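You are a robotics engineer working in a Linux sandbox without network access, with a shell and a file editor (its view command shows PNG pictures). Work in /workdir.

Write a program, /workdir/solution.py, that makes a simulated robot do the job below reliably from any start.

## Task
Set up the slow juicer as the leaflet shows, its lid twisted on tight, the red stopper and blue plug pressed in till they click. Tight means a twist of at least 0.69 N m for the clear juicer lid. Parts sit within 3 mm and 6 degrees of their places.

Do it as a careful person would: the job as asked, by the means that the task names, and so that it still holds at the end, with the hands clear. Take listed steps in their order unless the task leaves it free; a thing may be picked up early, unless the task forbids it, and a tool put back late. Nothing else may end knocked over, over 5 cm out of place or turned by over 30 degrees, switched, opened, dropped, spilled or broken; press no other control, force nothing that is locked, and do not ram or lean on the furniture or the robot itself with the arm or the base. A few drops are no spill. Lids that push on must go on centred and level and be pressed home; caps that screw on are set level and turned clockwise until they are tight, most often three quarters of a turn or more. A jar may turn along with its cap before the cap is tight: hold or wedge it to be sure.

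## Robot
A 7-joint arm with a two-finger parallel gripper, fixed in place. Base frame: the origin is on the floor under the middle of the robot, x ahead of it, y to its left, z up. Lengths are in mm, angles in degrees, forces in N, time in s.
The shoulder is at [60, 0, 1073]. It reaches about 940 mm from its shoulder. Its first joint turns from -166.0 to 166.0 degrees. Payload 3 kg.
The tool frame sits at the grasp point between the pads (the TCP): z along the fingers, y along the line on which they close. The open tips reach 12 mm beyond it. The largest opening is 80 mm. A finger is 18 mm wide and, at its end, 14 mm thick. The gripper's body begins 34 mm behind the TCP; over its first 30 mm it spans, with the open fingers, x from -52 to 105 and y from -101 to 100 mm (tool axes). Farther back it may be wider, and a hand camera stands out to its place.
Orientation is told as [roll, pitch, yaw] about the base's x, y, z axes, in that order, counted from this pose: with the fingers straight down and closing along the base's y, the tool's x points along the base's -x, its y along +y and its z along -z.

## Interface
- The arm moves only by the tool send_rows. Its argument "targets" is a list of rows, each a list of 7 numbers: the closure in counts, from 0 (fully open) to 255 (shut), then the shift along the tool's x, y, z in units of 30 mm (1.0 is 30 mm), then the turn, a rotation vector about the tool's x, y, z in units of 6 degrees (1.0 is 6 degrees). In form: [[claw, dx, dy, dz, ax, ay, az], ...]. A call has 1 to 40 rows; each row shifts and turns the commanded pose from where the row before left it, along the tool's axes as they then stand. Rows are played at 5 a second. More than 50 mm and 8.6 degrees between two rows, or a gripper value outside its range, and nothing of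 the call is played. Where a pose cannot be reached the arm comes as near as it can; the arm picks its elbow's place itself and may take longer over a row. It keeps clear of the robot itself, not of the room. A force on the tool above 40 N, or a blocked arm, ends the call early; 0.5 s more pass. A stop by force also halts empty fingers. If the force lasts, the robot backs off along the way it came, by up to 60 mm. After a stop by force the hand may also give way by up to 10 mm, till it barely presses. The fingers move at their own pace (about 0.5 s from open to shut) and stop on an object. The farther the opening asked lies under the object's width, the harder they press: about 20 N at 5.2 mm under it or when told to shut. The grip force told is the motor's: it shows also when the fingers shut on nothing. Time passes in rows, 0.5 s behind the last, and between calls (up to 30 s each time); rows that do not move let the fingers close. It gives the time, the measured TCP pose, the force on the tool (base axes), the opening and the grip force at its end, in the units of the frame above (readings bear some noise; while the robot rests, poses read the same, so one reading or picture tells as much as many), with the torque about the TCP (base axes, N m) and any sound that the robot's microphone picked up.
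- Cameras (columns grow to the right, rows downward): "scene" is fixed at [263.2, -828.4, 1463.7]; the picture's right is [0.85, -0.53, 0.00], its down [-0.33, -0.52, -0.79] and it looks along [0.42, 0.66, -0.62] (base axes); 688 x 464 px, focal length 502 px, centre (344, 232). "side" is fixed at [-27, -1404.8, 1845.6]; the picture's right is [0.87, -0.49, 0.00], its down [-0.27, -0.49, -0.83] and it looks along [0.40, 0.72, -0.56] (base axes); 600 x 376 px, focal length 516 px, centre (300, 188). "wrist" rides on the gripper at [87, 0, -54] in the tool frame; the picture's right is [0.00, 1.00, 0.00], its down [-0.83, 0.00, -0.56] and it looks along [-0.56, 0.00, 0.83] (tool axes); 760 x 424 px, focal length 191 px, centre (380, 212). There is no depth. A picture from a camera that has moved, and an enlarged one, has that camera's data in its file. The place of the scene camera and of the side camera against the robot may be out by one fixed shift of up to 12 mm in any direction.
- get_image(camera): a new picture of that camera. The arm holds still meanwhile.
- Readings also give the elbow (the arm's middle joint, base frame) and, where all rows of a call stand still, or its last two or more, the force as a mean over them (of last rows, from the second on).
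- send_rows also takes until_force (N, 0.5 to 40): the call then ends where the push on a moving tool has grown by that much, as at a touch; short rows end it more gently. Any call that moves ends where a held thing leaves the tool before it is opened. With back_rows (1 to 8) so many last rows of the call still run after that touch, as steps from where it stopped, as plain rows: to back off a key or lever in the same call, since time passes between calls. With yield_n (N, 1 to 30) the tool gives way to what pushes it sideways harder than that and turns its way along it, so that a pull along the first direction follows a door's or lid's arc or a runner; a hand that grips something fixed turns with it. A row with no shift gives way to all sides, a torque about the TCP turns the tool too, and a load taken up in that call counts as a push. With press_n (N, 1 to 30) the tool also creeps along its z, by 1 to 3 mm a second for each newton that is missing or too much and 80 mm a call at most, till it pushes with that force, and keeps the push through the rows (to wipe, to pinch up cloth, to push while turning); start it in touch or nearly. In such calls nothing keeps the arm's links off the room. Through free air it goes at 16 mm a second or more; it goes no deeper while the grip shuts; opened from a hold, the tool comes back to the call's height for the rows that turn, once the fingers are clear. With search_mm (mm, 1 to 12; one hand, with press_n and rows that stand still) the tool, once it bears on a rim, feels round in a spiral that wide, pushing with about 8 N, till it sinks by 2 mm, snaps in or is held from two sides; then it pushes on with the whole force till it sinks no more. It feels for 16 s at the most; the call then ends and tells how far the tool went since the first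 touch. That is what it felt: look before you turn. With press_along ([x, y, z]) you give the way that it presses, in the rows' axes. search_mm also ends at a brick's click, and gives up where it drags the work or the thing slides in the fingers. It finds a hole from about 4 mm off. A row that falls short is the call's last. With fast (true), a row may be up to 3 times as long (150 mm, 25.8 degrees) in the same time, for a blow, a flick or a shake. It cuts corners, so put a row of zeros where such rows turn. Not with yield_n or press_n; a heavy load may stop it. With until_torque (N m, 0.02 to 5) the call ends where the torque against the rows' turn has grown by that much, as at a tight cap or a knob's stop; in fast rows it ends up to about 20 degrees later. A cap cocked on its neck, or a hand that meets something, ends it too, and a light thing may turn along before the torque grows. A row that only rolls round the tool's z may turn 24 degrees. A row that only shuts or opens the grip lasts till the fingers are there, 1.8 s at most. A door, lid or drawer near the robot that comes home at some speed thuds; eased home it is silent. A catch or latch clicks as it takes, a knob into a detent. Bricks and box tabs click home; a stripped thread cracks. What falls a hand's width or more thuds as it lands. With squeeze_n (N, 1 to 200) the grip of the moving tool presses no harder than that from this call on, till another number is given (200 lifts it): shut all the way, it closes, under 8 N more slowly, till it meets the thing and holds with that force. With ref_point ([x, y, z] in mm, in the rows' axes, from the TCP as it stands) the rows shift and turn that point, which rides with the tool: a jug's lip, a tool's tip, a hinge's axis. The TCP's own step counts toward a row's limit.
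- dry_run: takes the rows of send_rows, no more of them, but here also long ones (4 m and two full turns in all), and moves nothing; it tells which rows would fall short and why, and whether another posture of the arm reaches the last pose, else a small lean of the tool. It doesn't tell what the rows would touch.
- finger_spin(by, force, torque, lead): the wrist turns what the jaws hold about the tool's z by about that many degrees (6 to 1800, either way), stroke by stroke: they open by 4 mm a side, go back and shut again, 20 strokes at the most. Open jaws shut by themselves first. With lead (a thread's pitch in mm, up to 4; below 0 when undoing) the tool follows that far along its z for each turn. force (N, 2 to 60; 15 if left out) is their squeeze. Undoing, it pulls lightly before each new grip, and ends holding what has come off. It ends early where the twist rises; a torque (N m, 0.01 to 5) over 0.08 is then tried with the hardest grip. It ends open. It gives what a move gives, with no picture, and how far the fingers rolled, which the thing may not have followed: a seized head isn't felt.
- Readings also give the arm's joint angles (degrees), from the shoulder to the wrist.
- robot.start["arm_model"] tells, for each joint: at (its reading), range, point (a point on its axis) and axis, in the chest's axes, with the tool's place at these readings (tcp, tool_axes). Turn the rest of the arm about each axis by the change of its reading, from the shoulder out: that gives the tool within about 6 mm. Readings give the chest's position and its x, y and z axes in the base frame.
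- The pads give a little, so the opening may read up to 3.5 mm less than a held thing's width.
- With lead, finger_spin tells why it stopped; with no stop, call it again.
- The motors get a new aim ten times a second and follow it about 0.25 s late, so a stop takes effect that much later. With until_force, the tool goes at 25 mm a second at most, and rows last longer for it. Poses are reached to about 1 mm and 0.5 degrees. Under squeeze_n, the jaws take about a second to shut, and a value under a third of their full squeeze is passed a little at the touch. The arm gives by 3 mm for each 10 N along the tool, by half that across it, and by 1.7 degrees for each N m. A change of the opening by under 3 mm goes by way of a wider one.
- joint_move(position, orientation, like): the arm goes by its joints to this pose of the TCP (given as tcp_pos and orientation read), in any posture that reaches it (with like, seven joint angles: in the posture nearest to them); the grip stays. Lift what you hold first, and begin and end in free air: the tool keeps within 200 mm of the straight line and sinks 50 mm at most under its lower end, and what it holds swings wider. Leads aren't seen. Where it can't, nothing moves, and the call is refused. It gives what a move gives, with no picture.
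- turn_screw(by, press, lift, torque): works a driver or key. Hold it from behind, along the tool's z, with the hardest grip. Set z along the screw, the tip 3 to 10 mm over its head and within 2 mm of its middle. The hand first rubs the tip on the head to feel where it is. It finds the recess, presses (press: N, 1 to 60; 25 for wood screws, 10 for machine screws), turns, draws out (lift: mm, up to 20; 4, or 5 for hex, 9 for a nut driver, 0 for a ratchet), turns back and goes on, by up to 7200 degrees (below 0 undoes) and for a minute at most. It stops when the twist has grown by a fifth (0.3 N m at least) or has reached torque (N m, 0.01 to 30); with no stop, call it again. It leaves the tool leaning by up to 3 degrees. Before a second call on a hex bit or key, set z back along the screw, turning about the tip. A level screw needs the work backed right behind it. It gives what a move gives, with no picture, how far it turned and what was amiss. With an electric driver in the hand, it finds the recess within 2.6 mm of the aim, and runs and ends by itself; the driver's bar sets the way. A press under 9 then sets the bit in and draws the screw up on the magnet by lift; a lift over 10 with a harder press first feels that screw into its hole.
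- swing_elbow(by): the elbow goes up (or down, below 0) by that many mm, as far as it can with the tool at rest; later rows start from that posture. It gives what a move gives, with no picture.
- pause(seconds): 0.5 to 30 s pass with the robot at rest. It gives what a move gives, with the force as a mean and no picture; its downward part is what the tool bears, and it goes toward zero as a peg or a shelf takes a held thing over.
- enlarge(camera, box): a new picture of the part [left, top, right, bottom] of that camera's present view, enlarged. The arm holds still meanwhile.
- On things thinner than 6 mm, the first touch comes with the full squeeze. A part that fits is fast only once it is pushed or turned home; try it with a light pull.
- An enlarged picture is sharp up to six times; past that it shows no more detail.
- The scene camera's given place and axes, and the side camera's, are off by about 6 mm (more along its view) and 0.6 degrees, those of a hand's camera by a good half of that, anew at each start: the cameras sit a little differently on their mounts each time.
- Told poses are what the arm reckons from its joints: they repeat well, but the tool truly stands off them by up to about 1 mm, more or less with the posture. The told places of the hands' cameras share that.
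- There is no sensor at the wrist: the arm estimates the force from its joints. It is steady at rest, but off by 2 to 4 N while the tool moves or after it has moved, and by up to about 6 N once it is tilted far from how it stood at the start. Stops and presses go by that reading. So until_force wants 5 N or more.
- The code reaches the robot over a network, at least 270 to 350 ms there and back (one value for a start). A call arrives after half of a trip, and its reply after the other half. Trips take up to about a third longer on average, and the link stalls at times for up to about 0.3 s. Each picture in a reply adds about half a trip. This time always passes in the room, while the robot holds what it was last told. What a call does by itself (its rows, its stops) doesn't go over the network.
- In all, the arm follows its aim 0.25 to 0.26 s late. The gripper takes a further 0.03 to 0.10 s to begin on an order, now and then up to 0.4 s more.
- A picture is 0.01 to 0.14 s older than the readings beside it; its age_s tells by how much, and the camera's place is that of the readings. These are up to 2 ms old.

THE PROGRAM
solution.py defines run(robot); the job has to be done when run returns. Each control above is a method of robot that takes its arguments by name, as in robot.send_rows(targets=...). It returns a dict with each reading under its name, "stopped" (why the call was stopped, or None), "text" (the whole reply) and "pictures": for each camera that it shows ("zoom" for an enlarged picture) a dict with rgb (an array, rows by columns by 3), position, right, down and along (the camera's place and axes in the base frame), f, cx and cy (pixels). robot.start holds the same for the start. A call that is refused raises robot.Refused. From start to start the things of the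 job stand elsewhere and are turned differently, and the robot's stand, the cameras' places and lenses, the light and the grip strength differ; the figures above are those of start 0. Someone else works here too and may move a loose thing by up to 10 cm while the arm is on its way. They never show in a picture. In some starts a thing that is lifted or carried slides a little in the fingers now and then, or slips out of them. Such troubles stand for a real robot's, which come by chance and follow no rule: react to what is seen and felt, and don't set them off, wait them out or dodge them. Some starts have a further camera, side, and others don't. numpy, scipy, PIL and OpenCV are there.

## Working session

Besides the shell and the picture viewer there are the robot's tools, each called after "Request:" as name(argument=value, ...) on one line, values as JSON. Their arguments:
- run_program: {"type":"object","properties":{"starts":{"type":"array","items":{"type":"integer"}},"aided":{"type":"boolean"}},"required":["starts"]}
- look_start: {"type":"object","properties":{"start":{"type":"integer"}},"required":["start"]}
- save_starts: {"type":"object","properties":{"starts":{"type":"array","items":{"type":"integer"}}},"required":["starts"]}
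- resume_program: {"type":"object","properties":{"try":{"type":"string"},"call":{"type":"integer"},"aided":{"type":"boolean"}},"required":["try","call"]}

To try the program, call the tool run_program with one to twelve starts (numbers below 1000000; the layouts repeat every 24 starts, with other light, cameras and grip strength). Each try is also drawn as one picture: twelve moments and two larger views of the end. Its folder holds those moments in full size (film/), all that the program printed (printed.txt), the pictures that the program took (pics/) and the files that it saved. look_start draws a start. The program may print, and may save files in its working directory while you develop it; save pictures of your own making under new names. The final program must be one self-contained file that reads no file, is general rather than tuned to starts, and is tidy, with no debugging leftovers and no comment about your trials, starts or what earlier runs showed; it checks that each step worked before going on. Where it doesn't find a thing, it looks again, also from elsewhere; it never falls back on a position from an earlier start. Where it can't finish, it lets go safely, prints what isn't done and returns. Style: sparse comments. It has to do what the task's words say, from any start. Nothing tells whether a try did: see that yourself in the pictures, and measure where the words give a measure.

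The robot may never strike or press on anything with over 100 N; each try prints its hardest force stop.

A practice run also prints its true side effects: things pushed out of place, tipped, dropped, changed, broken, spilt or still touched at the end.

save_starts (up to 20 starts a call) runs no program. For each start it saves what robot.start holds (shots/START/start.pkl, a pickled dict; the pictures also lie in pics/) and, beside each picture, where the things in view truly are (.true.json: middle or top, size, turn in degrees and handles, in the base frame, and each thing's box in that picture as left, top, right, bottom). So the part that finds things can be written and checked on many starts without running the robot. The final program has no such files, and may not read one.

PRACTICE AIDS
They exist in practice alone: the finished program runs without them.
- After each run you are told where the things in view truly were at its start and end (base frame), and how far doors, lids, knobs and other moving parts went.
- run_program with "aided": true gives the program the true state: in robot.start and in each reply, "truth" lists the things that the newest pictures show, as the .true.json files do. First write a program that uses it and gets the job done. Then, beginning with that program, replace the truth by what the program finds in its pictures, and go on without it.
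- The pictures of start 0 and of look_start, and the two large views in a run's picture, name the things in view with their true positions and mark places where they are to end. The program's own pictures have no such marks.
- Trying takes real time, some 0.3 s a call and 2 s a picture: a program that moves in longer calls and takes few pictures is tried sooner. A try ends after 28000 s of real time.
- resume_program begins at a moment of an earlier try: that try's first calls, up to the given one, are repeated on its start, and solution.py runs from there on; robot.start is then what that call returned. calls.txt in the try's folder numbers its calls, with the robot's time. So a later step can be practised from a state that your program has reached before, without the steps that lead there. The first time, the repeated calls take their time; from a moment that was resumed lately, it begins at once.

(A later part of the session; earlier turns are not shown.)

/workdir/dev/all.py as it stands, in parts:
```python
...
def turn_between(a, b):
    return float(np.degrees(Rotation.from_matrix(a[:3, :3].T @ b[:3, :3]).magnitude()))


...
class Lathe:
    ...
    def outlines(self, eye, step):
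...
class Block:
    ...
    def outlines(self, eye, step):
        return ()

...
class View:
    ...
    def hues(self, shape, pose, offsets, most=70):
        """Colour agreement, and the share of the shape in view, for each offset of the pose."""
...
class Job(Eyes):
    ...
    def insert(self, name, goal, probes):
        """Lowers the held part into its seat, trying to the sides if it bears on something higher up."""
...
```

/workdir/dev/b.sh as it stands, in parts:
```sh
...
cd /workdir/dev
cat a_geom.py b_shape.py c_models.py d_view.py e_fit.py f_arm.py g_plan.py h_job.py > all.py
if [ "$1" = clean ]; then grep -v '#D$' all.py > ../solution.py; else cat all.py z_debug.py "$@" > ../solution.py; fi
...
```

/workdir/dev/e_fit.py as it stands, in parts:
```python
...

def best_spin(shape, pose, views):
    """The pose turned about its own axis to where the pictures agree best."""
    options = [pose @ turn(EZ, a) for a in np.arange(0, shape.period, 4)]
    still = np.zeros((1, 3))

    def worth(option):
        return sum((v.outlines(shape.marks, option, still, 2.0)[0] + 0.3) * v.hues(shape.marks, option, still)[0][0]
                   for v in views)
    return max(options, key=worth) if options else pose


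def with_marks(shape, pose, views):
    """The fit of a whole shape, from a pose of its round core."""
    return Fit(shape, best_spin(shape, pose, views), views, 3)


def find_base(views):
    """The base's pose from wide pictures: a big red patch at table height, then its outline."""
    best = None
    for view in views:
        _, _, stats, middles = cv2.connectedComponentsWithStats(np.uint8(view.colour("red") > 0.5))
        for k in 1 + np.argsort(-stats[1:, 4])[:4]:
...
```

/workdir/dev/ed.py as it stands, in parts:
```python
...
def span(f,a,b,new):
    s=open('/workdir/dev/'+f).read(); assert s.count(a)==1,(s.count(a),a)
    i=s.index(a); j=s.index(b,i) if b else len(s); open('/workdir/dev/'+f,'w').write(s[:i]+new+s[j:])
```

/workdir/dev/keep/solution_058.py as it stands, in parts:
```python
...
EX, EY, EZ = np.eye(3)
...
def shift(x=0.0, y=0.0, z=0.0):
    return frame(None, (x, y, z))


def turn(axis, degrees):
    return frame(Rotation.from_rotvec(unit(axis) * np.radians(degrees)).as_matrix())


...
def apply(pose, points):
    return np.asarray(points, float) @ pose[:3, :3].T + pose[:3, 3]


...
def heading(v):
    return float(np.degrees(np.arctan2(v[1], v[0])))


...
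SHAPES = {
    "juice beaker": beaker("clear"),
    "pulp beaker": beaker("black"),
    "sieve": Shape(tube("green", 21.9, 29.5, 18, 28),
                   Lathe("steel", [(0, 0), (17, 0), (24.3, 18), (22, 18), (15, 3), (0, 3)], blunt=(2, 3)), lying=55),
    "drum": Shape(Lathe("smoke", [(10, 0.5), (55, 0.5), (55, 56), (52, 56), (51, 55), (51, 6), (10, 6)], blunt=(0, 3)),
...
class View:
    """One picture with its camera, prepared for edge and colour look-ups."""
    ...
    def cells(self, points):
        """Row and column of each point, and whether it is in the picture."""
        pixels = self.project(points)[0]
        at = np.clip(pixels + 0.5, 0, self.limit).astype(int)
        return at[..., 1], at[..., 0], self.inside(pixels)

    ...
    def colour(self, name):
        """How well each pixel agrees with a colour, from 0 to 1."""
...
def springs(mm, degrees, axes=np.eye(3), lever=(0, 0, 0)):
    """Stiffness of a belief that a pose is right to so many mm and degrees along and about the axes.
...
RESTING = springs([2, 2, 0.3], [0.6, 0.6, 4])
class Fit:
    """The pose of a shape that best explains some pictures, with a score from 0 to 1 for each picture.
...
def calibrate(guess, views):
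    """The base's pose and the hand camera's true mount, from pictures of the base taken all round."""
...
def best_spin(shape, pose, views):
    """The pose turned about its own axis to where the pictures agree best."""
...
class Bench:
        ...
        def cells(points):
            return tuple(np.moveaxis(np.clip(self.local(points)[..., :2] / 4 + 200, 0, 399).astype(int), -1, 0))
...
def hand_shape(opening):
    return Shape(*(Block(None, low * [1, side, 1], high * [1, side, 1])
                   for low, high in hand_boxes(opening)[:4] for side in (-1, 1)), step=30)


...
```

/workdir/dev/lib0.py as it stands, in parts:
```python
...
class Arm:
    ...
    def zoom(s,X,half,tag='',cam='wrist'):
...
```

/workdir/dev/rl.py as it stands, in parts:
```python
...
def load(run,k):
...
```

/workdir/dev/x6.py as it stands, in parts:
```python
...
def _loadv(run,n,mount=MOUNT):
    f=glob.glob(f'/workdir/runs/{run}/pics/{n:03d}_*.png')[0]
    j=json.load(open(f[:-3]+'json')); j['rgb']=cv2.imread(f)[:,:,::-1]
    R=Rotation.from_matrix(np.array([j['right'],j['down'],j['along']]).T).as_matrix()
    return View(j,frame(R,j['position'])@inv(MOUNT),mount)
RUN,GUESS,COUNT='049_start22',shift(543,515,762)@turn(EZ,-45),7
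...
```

View /workdir/pics/a.png

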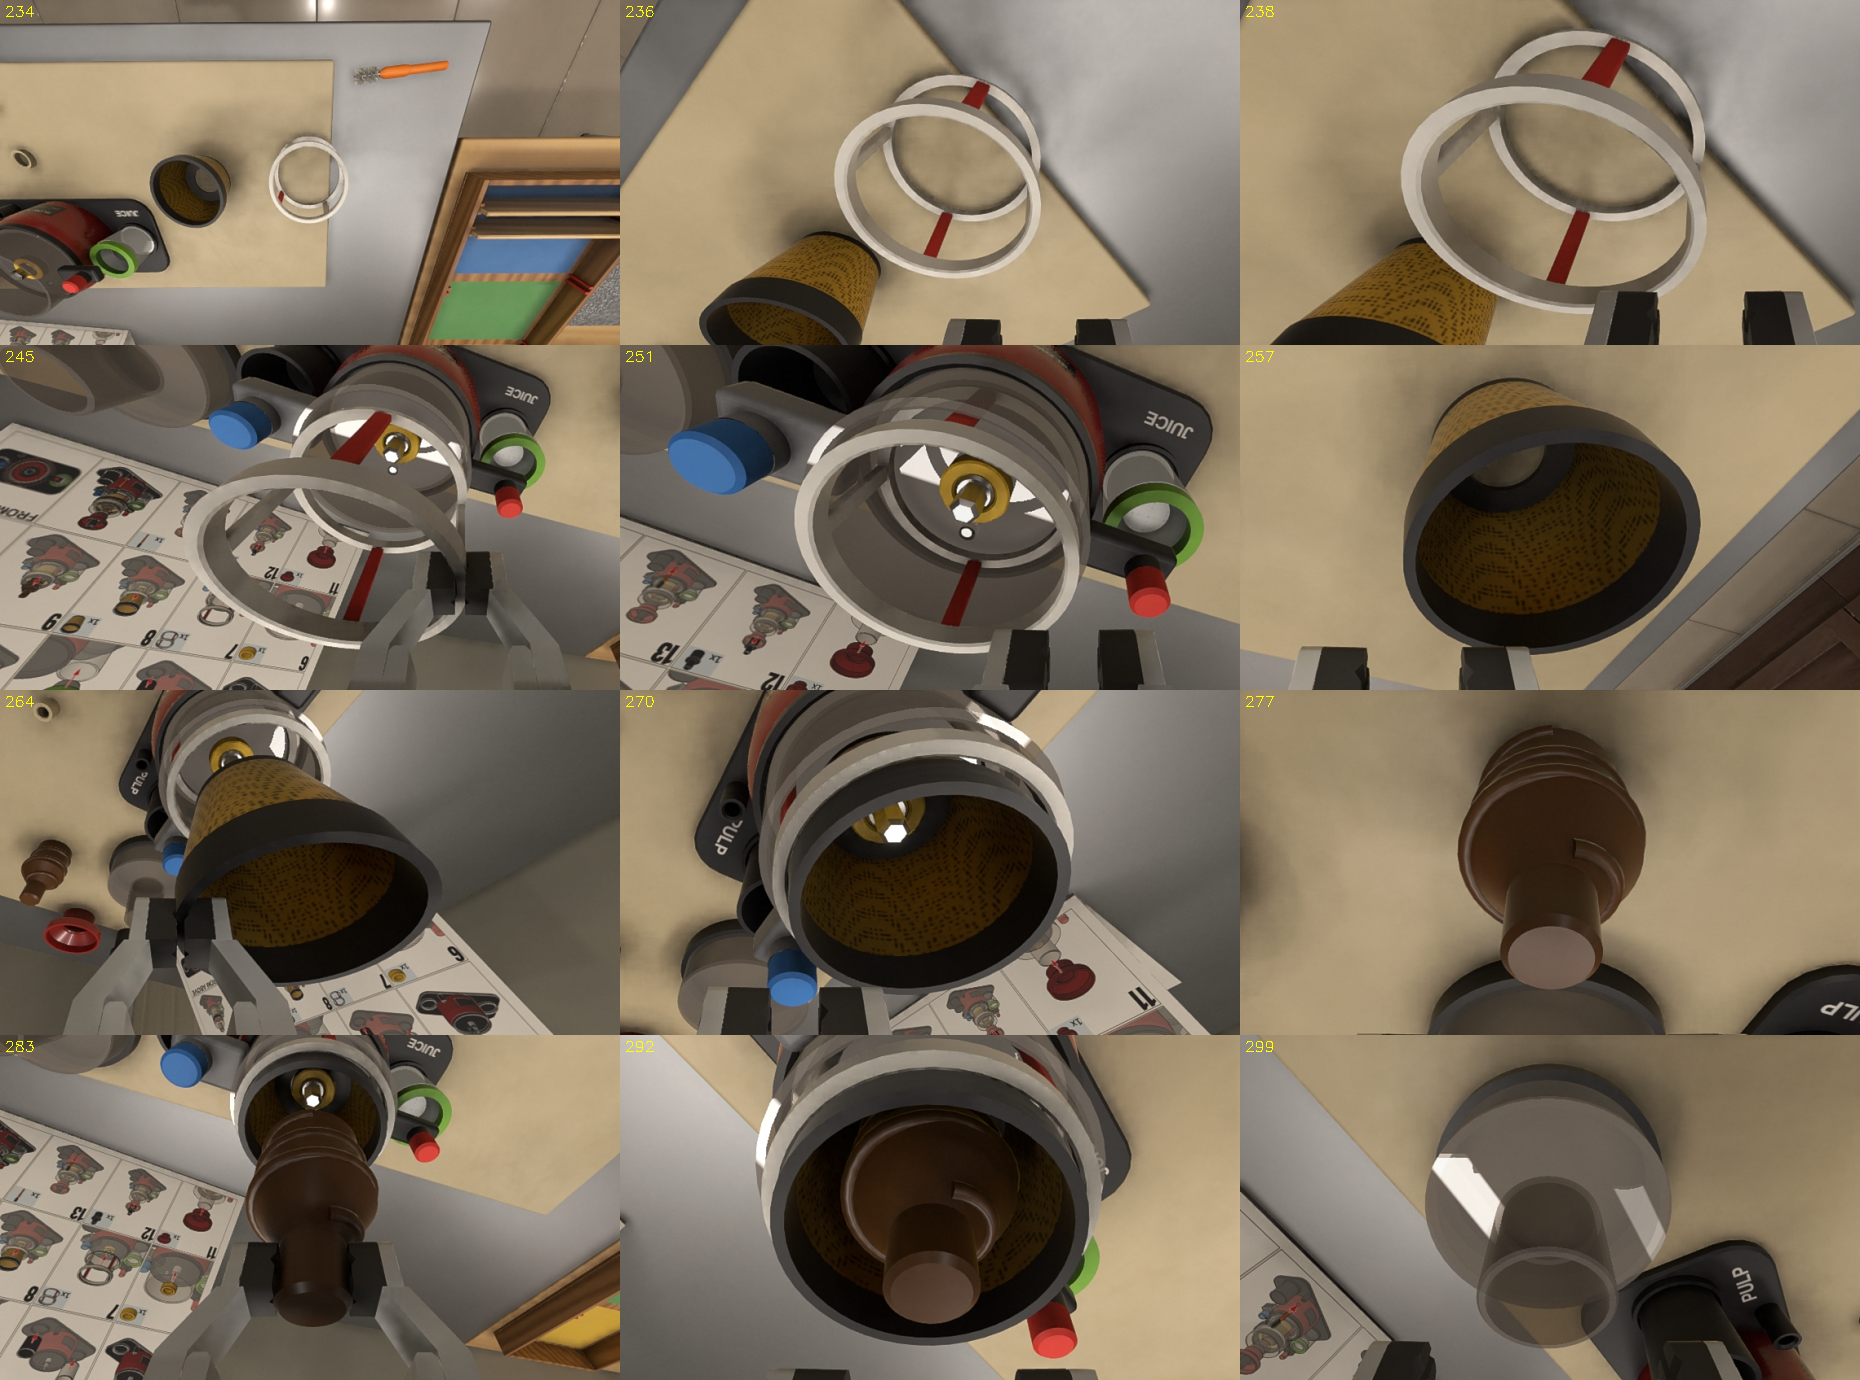

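```bash
cd /workdir/dev && cat x6.py | head -40; cat ../runs/058_start131/pics/251_zoom.json; cat > t60.py <<'EOF'
import sys,json,glob,importlib.util,numpy as np,cv2
spec=importlib.util.spec_from_file_location('s','/workdir/dev/keep/solution_058.py'); S=importlib.util.module_from_spec(spec); spec.loader.exec_module(S)
globals().update(vars(S))
def pic(run,i):
    j=json.load(open(f'/workdir/runs/{run}/pics/{i:03d}_zoom.json')); j['rgb']=cv2.imread(f'/workdir/runs/{run}/pics/{i:03d}_zoom.png')[:,:,::-1].copy()
    return j
run=sys.argv[1]; x,y,yaw=map(float,sys.argv[2:5])
base=shift(x,y,762)@turn(EZ,yaw)
for i in map(int,sys.argv[5:]):
    j=pic(run,i)
    if 'position' not in j: print(j.keys())
    v=View(j); v.error=0.3
    seat=base@shift(z=86)
    v.screens=[]
    f=Fit(SHAPES['wiper'].core,seat,[v],5,springs([4,4,4],0.3))
    p=f.pose
    # red profile round the axis
    out=[]
    for z in (12,30,46):
      a=np.arange(0,360,0.5)
      pts=apply(p,np.c_[47*np.cos(np.radians(a)),47*np.sin(np.radians(a)),np.full(len(a),z)])
      r,c,ins=v.cells(pts); red=v.colour('red')[r,c]*ins
      segs=[]
      for mid in (90,270):
        m=(abs(a-mid)<25)&(red>0.5)
        segs.append((round(float(a[m].mean()-mid),1),m.sum()/2) if m.any() else None)
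      out.append(segs)
    print(i,round(f.score,2),(p-seat)[:3,3].round(1),out)
EOF
python3 t60.py 058_start131 698 -70 -90 251 253 264 270 272 283 292
```

```text
import glob,json
def _loadv(run,n,mount=MOUNT):
    f=glob.glob(f'/workdir/runs/{run}/pics/{n:03d}_*.png')[0]
    j=json.load(open(f[:-3]+'json')); j['rgb']=cv2.imread(f)[:,:,::-1]
    R=Rotation.from_matrix(np.array([j['right'],j['down'],j['along']]).T).as_matrix()
    return View(j,frame(R,j['position'])@inv(MOUNT),mount)
RUN,GUESS,COUNT='049_start22',shift(543,515,762)@turn(EZ,-45),7
def run(robot):
    job=Job(robot)
    a=job.arm
    a.grip(80); a.go(moved(a.tool,max(0,1080-a.tool[2,3])*EZ))
    ns=sorted(int(f.split('/')[-1][:3]) for f in glob.glob(f'/workdir/runs/{RUN}/pics/*zoom.png'))
    base,a.mount=calibrate(GUESS,[_loadv(RUN,n) for n in ns[:4]])
    job.bench=Bench(base,base@shift(170,240,-12))
    for n in list(PARTS)[:COUNT]:
        job.bench.parts[n]=seat_of(job.bench,n); job.loose.remove(n)
    job.learn_bench=lambda:[]
    try:
        job.set_up(); print("set up",job.lid_tight)
    except (Stuck,Trouble) as t: print("stopped",t,job.loose)
{"position": [603.0, -50.2, 1014.9], "right": [-0.3568, 0.9341, -0.0149], "down": [0.7946, 0.3118, 0.5209], "along": [0.4913, 0.1741, -0.8534], "f": 439.7, "cx": 557.3, "cy": 214.3, "age_s": 0.043}251 0.65 [-1.5  2.5  1.2] [[(9.2, np.float64(10.0)), None], [(9.8, np.float64(10.0)), None], [(9.5, np.float64(10.5)), (9.0, np.float64(9.0))]]
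253 0.55 [-2.   2.3 -0.4] [[None, None], [(9.0, np.float64(13.5)), None], [(10.0, np.float64(13.5)), (8.5, np.float64(6.5))]]
264 0.17 [-1.7  3.5  1.2] [[None, (21.5, np.float64(6.5))], [None, (8.1, np.float64(10.5))], [None, None]]
270 0.09 [-1.7  2.5  1.6] [[None, (24.0, np.float64(1.0))], [None, (12.7, np.float64(16.0))], [None, None]]
272 0.16 [-3.   1.4  1.9] [[None, None], [None, None], [None, (7.0, np.float64(12.5))]]
283 0.07 [-2.1  2.1  0.5] [[None, None], [None, None], [None, None]]
292 0.07 [-1.1  1.6  1.4] [[None, (4.0, np.float64(10.5))], [None, (14.2, np.float64(8.0))], [None, None]]
```

```bash
cd /workdir/dev && sed -n 1,40p c_models.py; cat > t61.py <<'EOF'
import sys,json,glob,importlib.util,numpy as np,cv2
spec=importlib.util.spec_from_file_location('s','/workdir/dev/keep/solution_058.py'); S=importlib.util.module_from_spec(spec); spec.loader.exec_module(S)
globals().update(vars(S))
exec(open('x6.py').read().split('RUN,GUESS')[0])
run='058_start131'
ns=sorted(int(f.split('/')[-1][:3]) for f in glob.glob(f'/workdir/runs/{run}/pics/*zoom.png'))
base,mount=calibrate(shift(698,-70,762)@turn(EZ,-90),[_loadv(run,n) for n in ns[:4]])
print(base[:3,3],heading(base[:3,0]))
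W=SHAPES['wiper']
true=shift(597,318,762)@turn(EZ,32)
def profile(v,p):
    out=[]
    for z in (12,30,46):
      a=np.arange(0,360,0.5)
      pts=apply(p,np.c_[47*np.cos(np.radians(a)),47*np.sin(np.radians(a)),np.full(len(a),z)])
      r,c,ins=v.cells(pts); red=v.colour('red')[r,c]*ins
      for mid in (90,270):
        m=(abs(a-mid)<25)&(red>0.5)
        out.append((round(float(a[m].mean()-mid),1),float(m.sum()/2)) if m.any() else None)
    return out
for n in (234,236,238):
    v=_loadv(run,n,mount); v.hand=v.screens=[(hand_shape(23),v.tool)]
    f=Fit(W,true,[v],4,RESTING)
    print(n,round(f.score,2),f.pose[:3,3].round(1),round(heading(f.pose[:3,0]),1),profile(v,f.pose))
    print('  best_spin',heading(best_spin(W,f.pose,[v])[:3,0]))
    for d in (-12,-9,-6,6,9,12):
        g=Fit(W,true@turn(EZ,d),[v],3); print('    from',d,round(g.score,2),round(heading(g.pose[:3,0]),1),round(heading(best_spin(W,g.pose,[v])[:3,0]),1))
    print('  tool',v.tool[:3,3].round(1),'y heading',round(heading(v.tool[:3,1]),1),'z',v.tool[:3,2].round(2), 'radial',heading(apply(v.tool,45*EZ)-f.pose[:3,3]))
for n in (245,251):
    v=_loadv(run,n,mount); print(n,'  tool',v.tool[:3,3].round(1),'y heading',round(heading(v.tool[:3,1]),1),'z',v.tool[:3,2].round(2))
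EOF
python3 t61.py
```

```text
# ---------------------------------------------------------------- the parts

def tube(colour, inner, outer, low, high, at=(0, 0)):
    return Lathe(colour, [(inner, low), (outer, low), (outer, high), (inner, high)], at)


def beaker(colour):
    return Shape(Lathe(colour, [(0, 0), (25.8, 0), (29, 58), (26, 58), (23, 4.2), (0, 4.2)]), lying=87)


def plug(colour, stem, head):
    return Shape(Lathe(colour, [(0, 0), (stem - 1.4, 0), (stem, 1.4), (stem, 8), (head, 8), (head, 22),
                                (head - 2, 24), (0, 24)], blunt=(2, 3)))


def plate_outline(x, y, r, z):
    corners = [(x - r, y - r), (r - x, y - r), (r - x, r - y), (x - r, r - y)]
    path = [(cx + r * np.cos(a), cy + r * np.sin(a), z) for k, (cx, cy) in enumerate(corners)
            for a in np.radians(np.linspace(90 * k, 90 * k + 90, 7))]
    return Wire(path + path[:1])


def strut(colour, degrees):
    return Block(colour, (45, -4, 6), (49.5, 4, 54), turn(EZ, degrees), sharp=True)


SHAPES = {
    "juice beaker": beaker("clear"),
    "pulp beaker": beaker("black"),
    "sieve": Shape(tube("green", 21.9, 29.5, 18, 28),
                   Lathe("steel", [(0, 0), (17, 0), (24.3, 18), (22, 18), (15, 3), (0, 3)], blunt=(2, 3)), lying=55),
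    "drum": Shape(Lathe("smoke", [(10, 0.5), (55, 0.5), (55, 56), (52, 56), (51, 55), (51, 6), (10, 6)], blunt=(0, 3)),
                  marks=(Block("black", (-102, -10, 18), (-54, 10, 34)), tube("black", 5.4, 9, 34, 42, (-88, 0)),
                         Block("grey", (54, -17, 16), (102, 17, 34)), tube("grey", 8.7, 12.5, 34, 42, (86, 0))),
                  period=360),
    "stopper": plug("red", 4.9, 9),
    "plug": plug("blue", 7.8, 12),
    "seal": Shape(Lathe("yellow", [(11, 0), (16, 0), (17, 0.9), (17, 11), (16, 12), (11, 12), (9.9, 11), (9.9, 0.9)],
                        blunt=(0, 1))),
    "wiper": Shape(tube("white", 44.5, 49.8, 0, 6),
[696.68797089 -68.97647956 762.00005692] -89.84933474680393
234 0.63 [595.9 318.8 762. ] 32.3 [None, (-0.5, 8.5), None, (-1.0, 9.5), None, None]
  best_spin 32.347952923980884
    from -12 0.59 21.6 21.6
    from -9 0.59 21.6 21.6
    from -6 0.59 21.6 21.6
    from 6 0.64 32.4 32.4
    from 9 0.6 43.3 43.3
    from 12 0.6 43.4 43.4
  tool [ 598.1  320.  1093.8] y heading 89.7 z [-0.  0. -1.] radial 32.4660655091948
236 0.67 [595.6 318.8 762. ] 31.5 [(0.8, 10.0), (0.5, 8.5), (0.5, 10.5), (0.0, 8.5), None, (0.2, 9.0)]
  best_spin 31.51540819474241
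    from -12 0.63 22.0 30.0
    from -9 0.63 22.0 30.0
    from -6 0.67 31.5 31.5
    from 6 0.61 40.4 -147.6
    from 9 0.61 40.4 -147.6
    from 12 0.61 40.4 -147.6
  tool [624.9 357.8 912.3] y heading 52.9 z [-0.  0. -1.] radial 53.32659527302485
238 0.67 [595.3 318.8 762.1] 31.3 [(0.8, 10.0), (0.5, 9.5), (1.0, 10.5), (0.2, 9.0), (1.0, 10.5), (0.2, 9.0)]
  best_spin 31.26485629428699
    from -12 0.6 21.9 29.9
    from -9 0.6 21.9 29.9
    from -6 0.66 31.3 31.3
    from 6 0.54 40.4 -147.6
    from 9 0.54 40.4 -147.6
    from 12 0.54 40.4 -147.6
  tool [625.5 356.  871.4] y heading 50.9 z [ 0.  0. -1.] radial 50.849891128879285
245   tool [681.  -23.9 976.6] y heading 109.2 z [-0.  0. -1.]
251   tool [682.1 -20.9 957.7] y heading 110.9 z [-0.04 -0.03 -1.  ]
```

```bash
cd /workdir/dev && cat z_debug.py rl.py; ls -d ../runs/04[0-9]_* ../runs/05[0-2]_* | sed 's/_start.*//' | uniq -c; ls ../runs/*/meta.pkl | sed 's/_start.*//' | uniq -c | tail -15
```

```text
_LOG=open('log.txt','w'); _SHOTS=[]; _N=[0]
np.set_printoptions(precision=1,suppress=True,linewidth=200)
def dbg(*a):
    print(*[round(float(x),2) if isinstance(x,(float,np.floating)) else x for x in a],file=_LOG,flush=True)
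def dbg_reply(arm,r):
    _N[0]=r.get('t',0)
    extra=[l for l in r.get('text','').split('\n') if l.strip() and not any(l.startswith(k) for k in ('t:','tcp_pos','orientation','ft_force','torque:','grip_width','gripper_force','joint angles','elbow','chest','joints allow'))]
    dbg('    .',r.get('t'),'p',r['tcp_pos'],'F',r['ft_force'],'T',r.get('torque'),'w',r['grip_width'],r['gripper_force'],'|',' / '.join(extra)[:300])
def dbg_pose(P,ref):
    q=inv(ref)@P
    return f"d={q[:3,3]} tilt={angle(q[:3,2],EZ):.1f} yaw={heading(q[:3,0]):.1f}"
def dbg_view(tag,v,items=()):
    import pickle
    im=v.rgb[:,:,::-1].copy()
    for sh,T in items:
        for p in v.edges(sh,T)[1]: cv2.circle(im,(int(p[0]*16),int(p[1]*16)),12,(0,255,0),-1,cv2.LINE_AA,4)
    n=f"v{len(_SHOTS):03d}_{tag.replace(' ','_')}"; _SHOTS.append(n)
    cv2.imwrite(n+'.jpg',im,[1,85])
    dbg('  view',n,'#',getattr(v,'number',None))
_META=[]
def dbg_meta(job,v):
    import pickle
    _META.append(dict(tool=v.tool,mount=job.arm.mount,f=v.f,cx=v.centre[0]+.5,cy=v.centre[1]+.5,width=job.arm.width,held=job.held,in_hand=job.in_hand,t=_N[0],
        base=job.bench and job.bench.base,leaflet=job.bench and job.bench.leaflet,parts=job.bench and dict(job.bench.parts),loose=list(job.loose)))
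    pickle.dump(_META,open('meta.pkl','wb')); v.number=len(_META)-1
def dbg_resume(robot,run,k):
    import pickle
    m=pickle.load(open(f'/workdir/runs/{run}/meta.pkl','rb'))[k]
    job=Job(robot); job.bench=Bench(m['base'],m['leaflet'],m['parts']); job.arm.mount=m['mount']; job.loose=m['loose']
    job.held,job.in_hand=m['held'],m['in_hand']; job.arm.claw=255. if m['held'] else max(0.,255*(1-job.arm.width/80))
    return job
def dbg_scene(robot,tag,point,half=60,cam='scene'):
    v=View(robot.get_image(camera=cam)['pictures'][cam]); x,y=v.project(np.array(point))[0]
    z=robot.enlarge(camera=cam,box=[int(x-half),int(y-half*.67),int(x+half),int(y+half*.67)])['pictures']['zoom']
    dbg_view(tag,View(z))
from calib0 import *
exec(open('g_plan.py').read())
def load(run,k):
    run=glob.glob(f'/workdir/runs/{run}*')[0]
    m=pickle.load(open(run+'/meta.pkl','rb'))[k]
    f=sorted(glob.glob(run+'/pics/*zoom*.png'))[k]
    rgb=cv2.imread(f)[:,:,::-1]
    v=View(dict(rgb=rgb,f=m['f'],cx=m['cx'],cy=m['cy'],right=EX,down=EY,along=EZ,position=EZ),m['tool'],m['mount'])
    v.hand=[(hand_shape(m['width']),m['tool'])]
    return v,m
     10 ../runs/040
     12 ../runs/041
     12 ../runs/042
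      6 ../runs/043
      1 ../runs/044
      1 ../runs/045
      2 ../runs/046
      2 ../runs/047
     12 ../runs/048
     12 ../runs/049
      1 ../runs/050
      1 ../runs/051
      5 ../runs/052
     12 ../runs/042
      6 ../runs/043
      1 ../runs/044
      1 ../runs/045
      2 ../runs/046
      2 ../runs/047
     12 ../runs/048
      1 ../runs/050
      1 ../runs/051
      5 ../runs/052
      1 ../runs/053
      1 ../runs/054
      1 ../runs/055
      1 ../runs/056
      1 ../runs/057
```

```bash
cd /workdir/dev && cat > /tmp/e61.py <<'EOF'
import sys; sys.path.insert(0,'/workdir/dev')
from ed import *
span('e_fit.py','def best_spin(','def with_marks(','''def best_spin(shape, pose, views):
    """The pose turned about its own axis to where the pictures agree best."""
    still = np.zeros((1, 3))

    def worth(option):
        return sum((v.outlines(shape.marks, option, still, 2.0)[0] + 0.3) * v.hues(shape.marks, option, still)[0][0]
                   for v in views)
    for step, count in ((4, shape.period // 8), (1, 2)) if shape.period else ():
        pose = max([pose @ turn(EZ, step * k) for k in sorted(range(-count, count + 1), key=abs)], key=worth)
    return pose


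def respun(shape, fit):
    """The fit, or a better one with the shape turned about its axis."""
    spun = best_spin(shape, fit.pose, fit.views)
    if turn_between(spun, fit.pose) < 2.5:
        return fit
    return max(fit, Fit(shape, spun, fit.views, 2, springs(0.7, 1)), key=lambda f: f.score)


''')
EOF
cat ed.py; python3 /tmp/e61.py; sed -n '/^def best_spin/,/^def find_base/p' e_fit.py; cat calib0.py | head -20
```

```text
def sub(f,*pairs):
    s=open('/workdir/dev/'+f).read()
    for a,b in pairs:
        assert s.count(a)==1,(f,s.count(a),a)
        s=s.replace(a,b)
    open('/workdir/dev/'+f,'w').write(s)
def span(f,a,b,new):
    s=open('/workdir/dev/'+f).read(); assert s.count(a)==1,(s.count(a),a)
    i=s.index(a); j=s.index(b,i) if b else len(s); open('/workdir/dev/'+f,'w').write(s[:i]+new+s[j:])
def best_spin(shape, pose, views):
    """The pose turned about its own axis to where the pictures agree best."""
    still = np.zeros((1, 3))

    def worth(option):
        return sum((v.outlines(shape.marks, option, still, 2.0)[0] + 0.3) * v.hues(shape.marks, option, still)[0][0]
                   for v in views)
    for step, count in ((4, shape.period // 8), (1, 2)) if shape.period else ():
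        pose = max([pose @ turn(EZ, step * k) for k in sorted(range(-count, count + 1), key=abs)], key=worth)
    return pose


def respun(shape, fit):
    """The fit, or a better one with the shape turned about its axis."""
    spun = best_spin(shape, fit.pose, fit.views)
    if turn_between(spun, fit.pose) < 2.5:
        return fit
    return max(fit, Fit(shape, spun, fit.views, 2, springs(0.7, 1)), key=lambda f: f.score)


def with_marks(shape, pose, views):
    """The fit of a whole shape, from a pose of its round core."""
    return Fit(shape, best_spin(shape, pose, views), views, 3)


def find_base(views):
import sys,pickle
for f in ['a_geom','b_shape','c_models','d_view','e_fit','f_arm']: exec(open(f'/workdir/dev/{f}.py').read())
np.set_printoptions(precision=2,suppress=True,linewidth=200)
from mont import mont
def draw(v,items,col=(0,255,0),scale=1):
    im=cv2.resize(v.rgb[:,:,::-1],None,fx=scale,fy=scale,interpolation=cv2.INTER_CUBIC)
    for sh,T in items:
        _,px,n,_=v.edges(sh,T)
        for p in (px+.5)*scale-.5: cv2.circle(im,(int(p[0]*16),int(p[1]*16)),12,col,-1,cv2.LINE_AA,4)
    return im
NAMES={'clear juice beaker':'juice beaker','black pulp beaker':'pulp beaker','green froth sieve':'sieve','clear juicing drum':'drum','yellow shaft seal':'seal','white wiper frame':'wiper','gold strainer basket':'strainer','brown auger':'auger','red hopper':'hopper','black pusher':'pusher','orange cleaning brush':'brush','clear juicer lid':'lid','red spout stopper':'stopper','blue pulp plug':'plug'}
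import json,glob
def truth(s):
    th={}
    for f in glob.glob(f'/workdir/shots/{s}/pics/*.true.json'):
        for t in json.load(open(f))['things']: th[NAMES.get(t['name'],t['name'])]=t
    b=th['brush']; B=shift(*b['centre'][:2],762)@turn(EZ,b['yaw'])@shift(-70,160,0)
    return th,B
```

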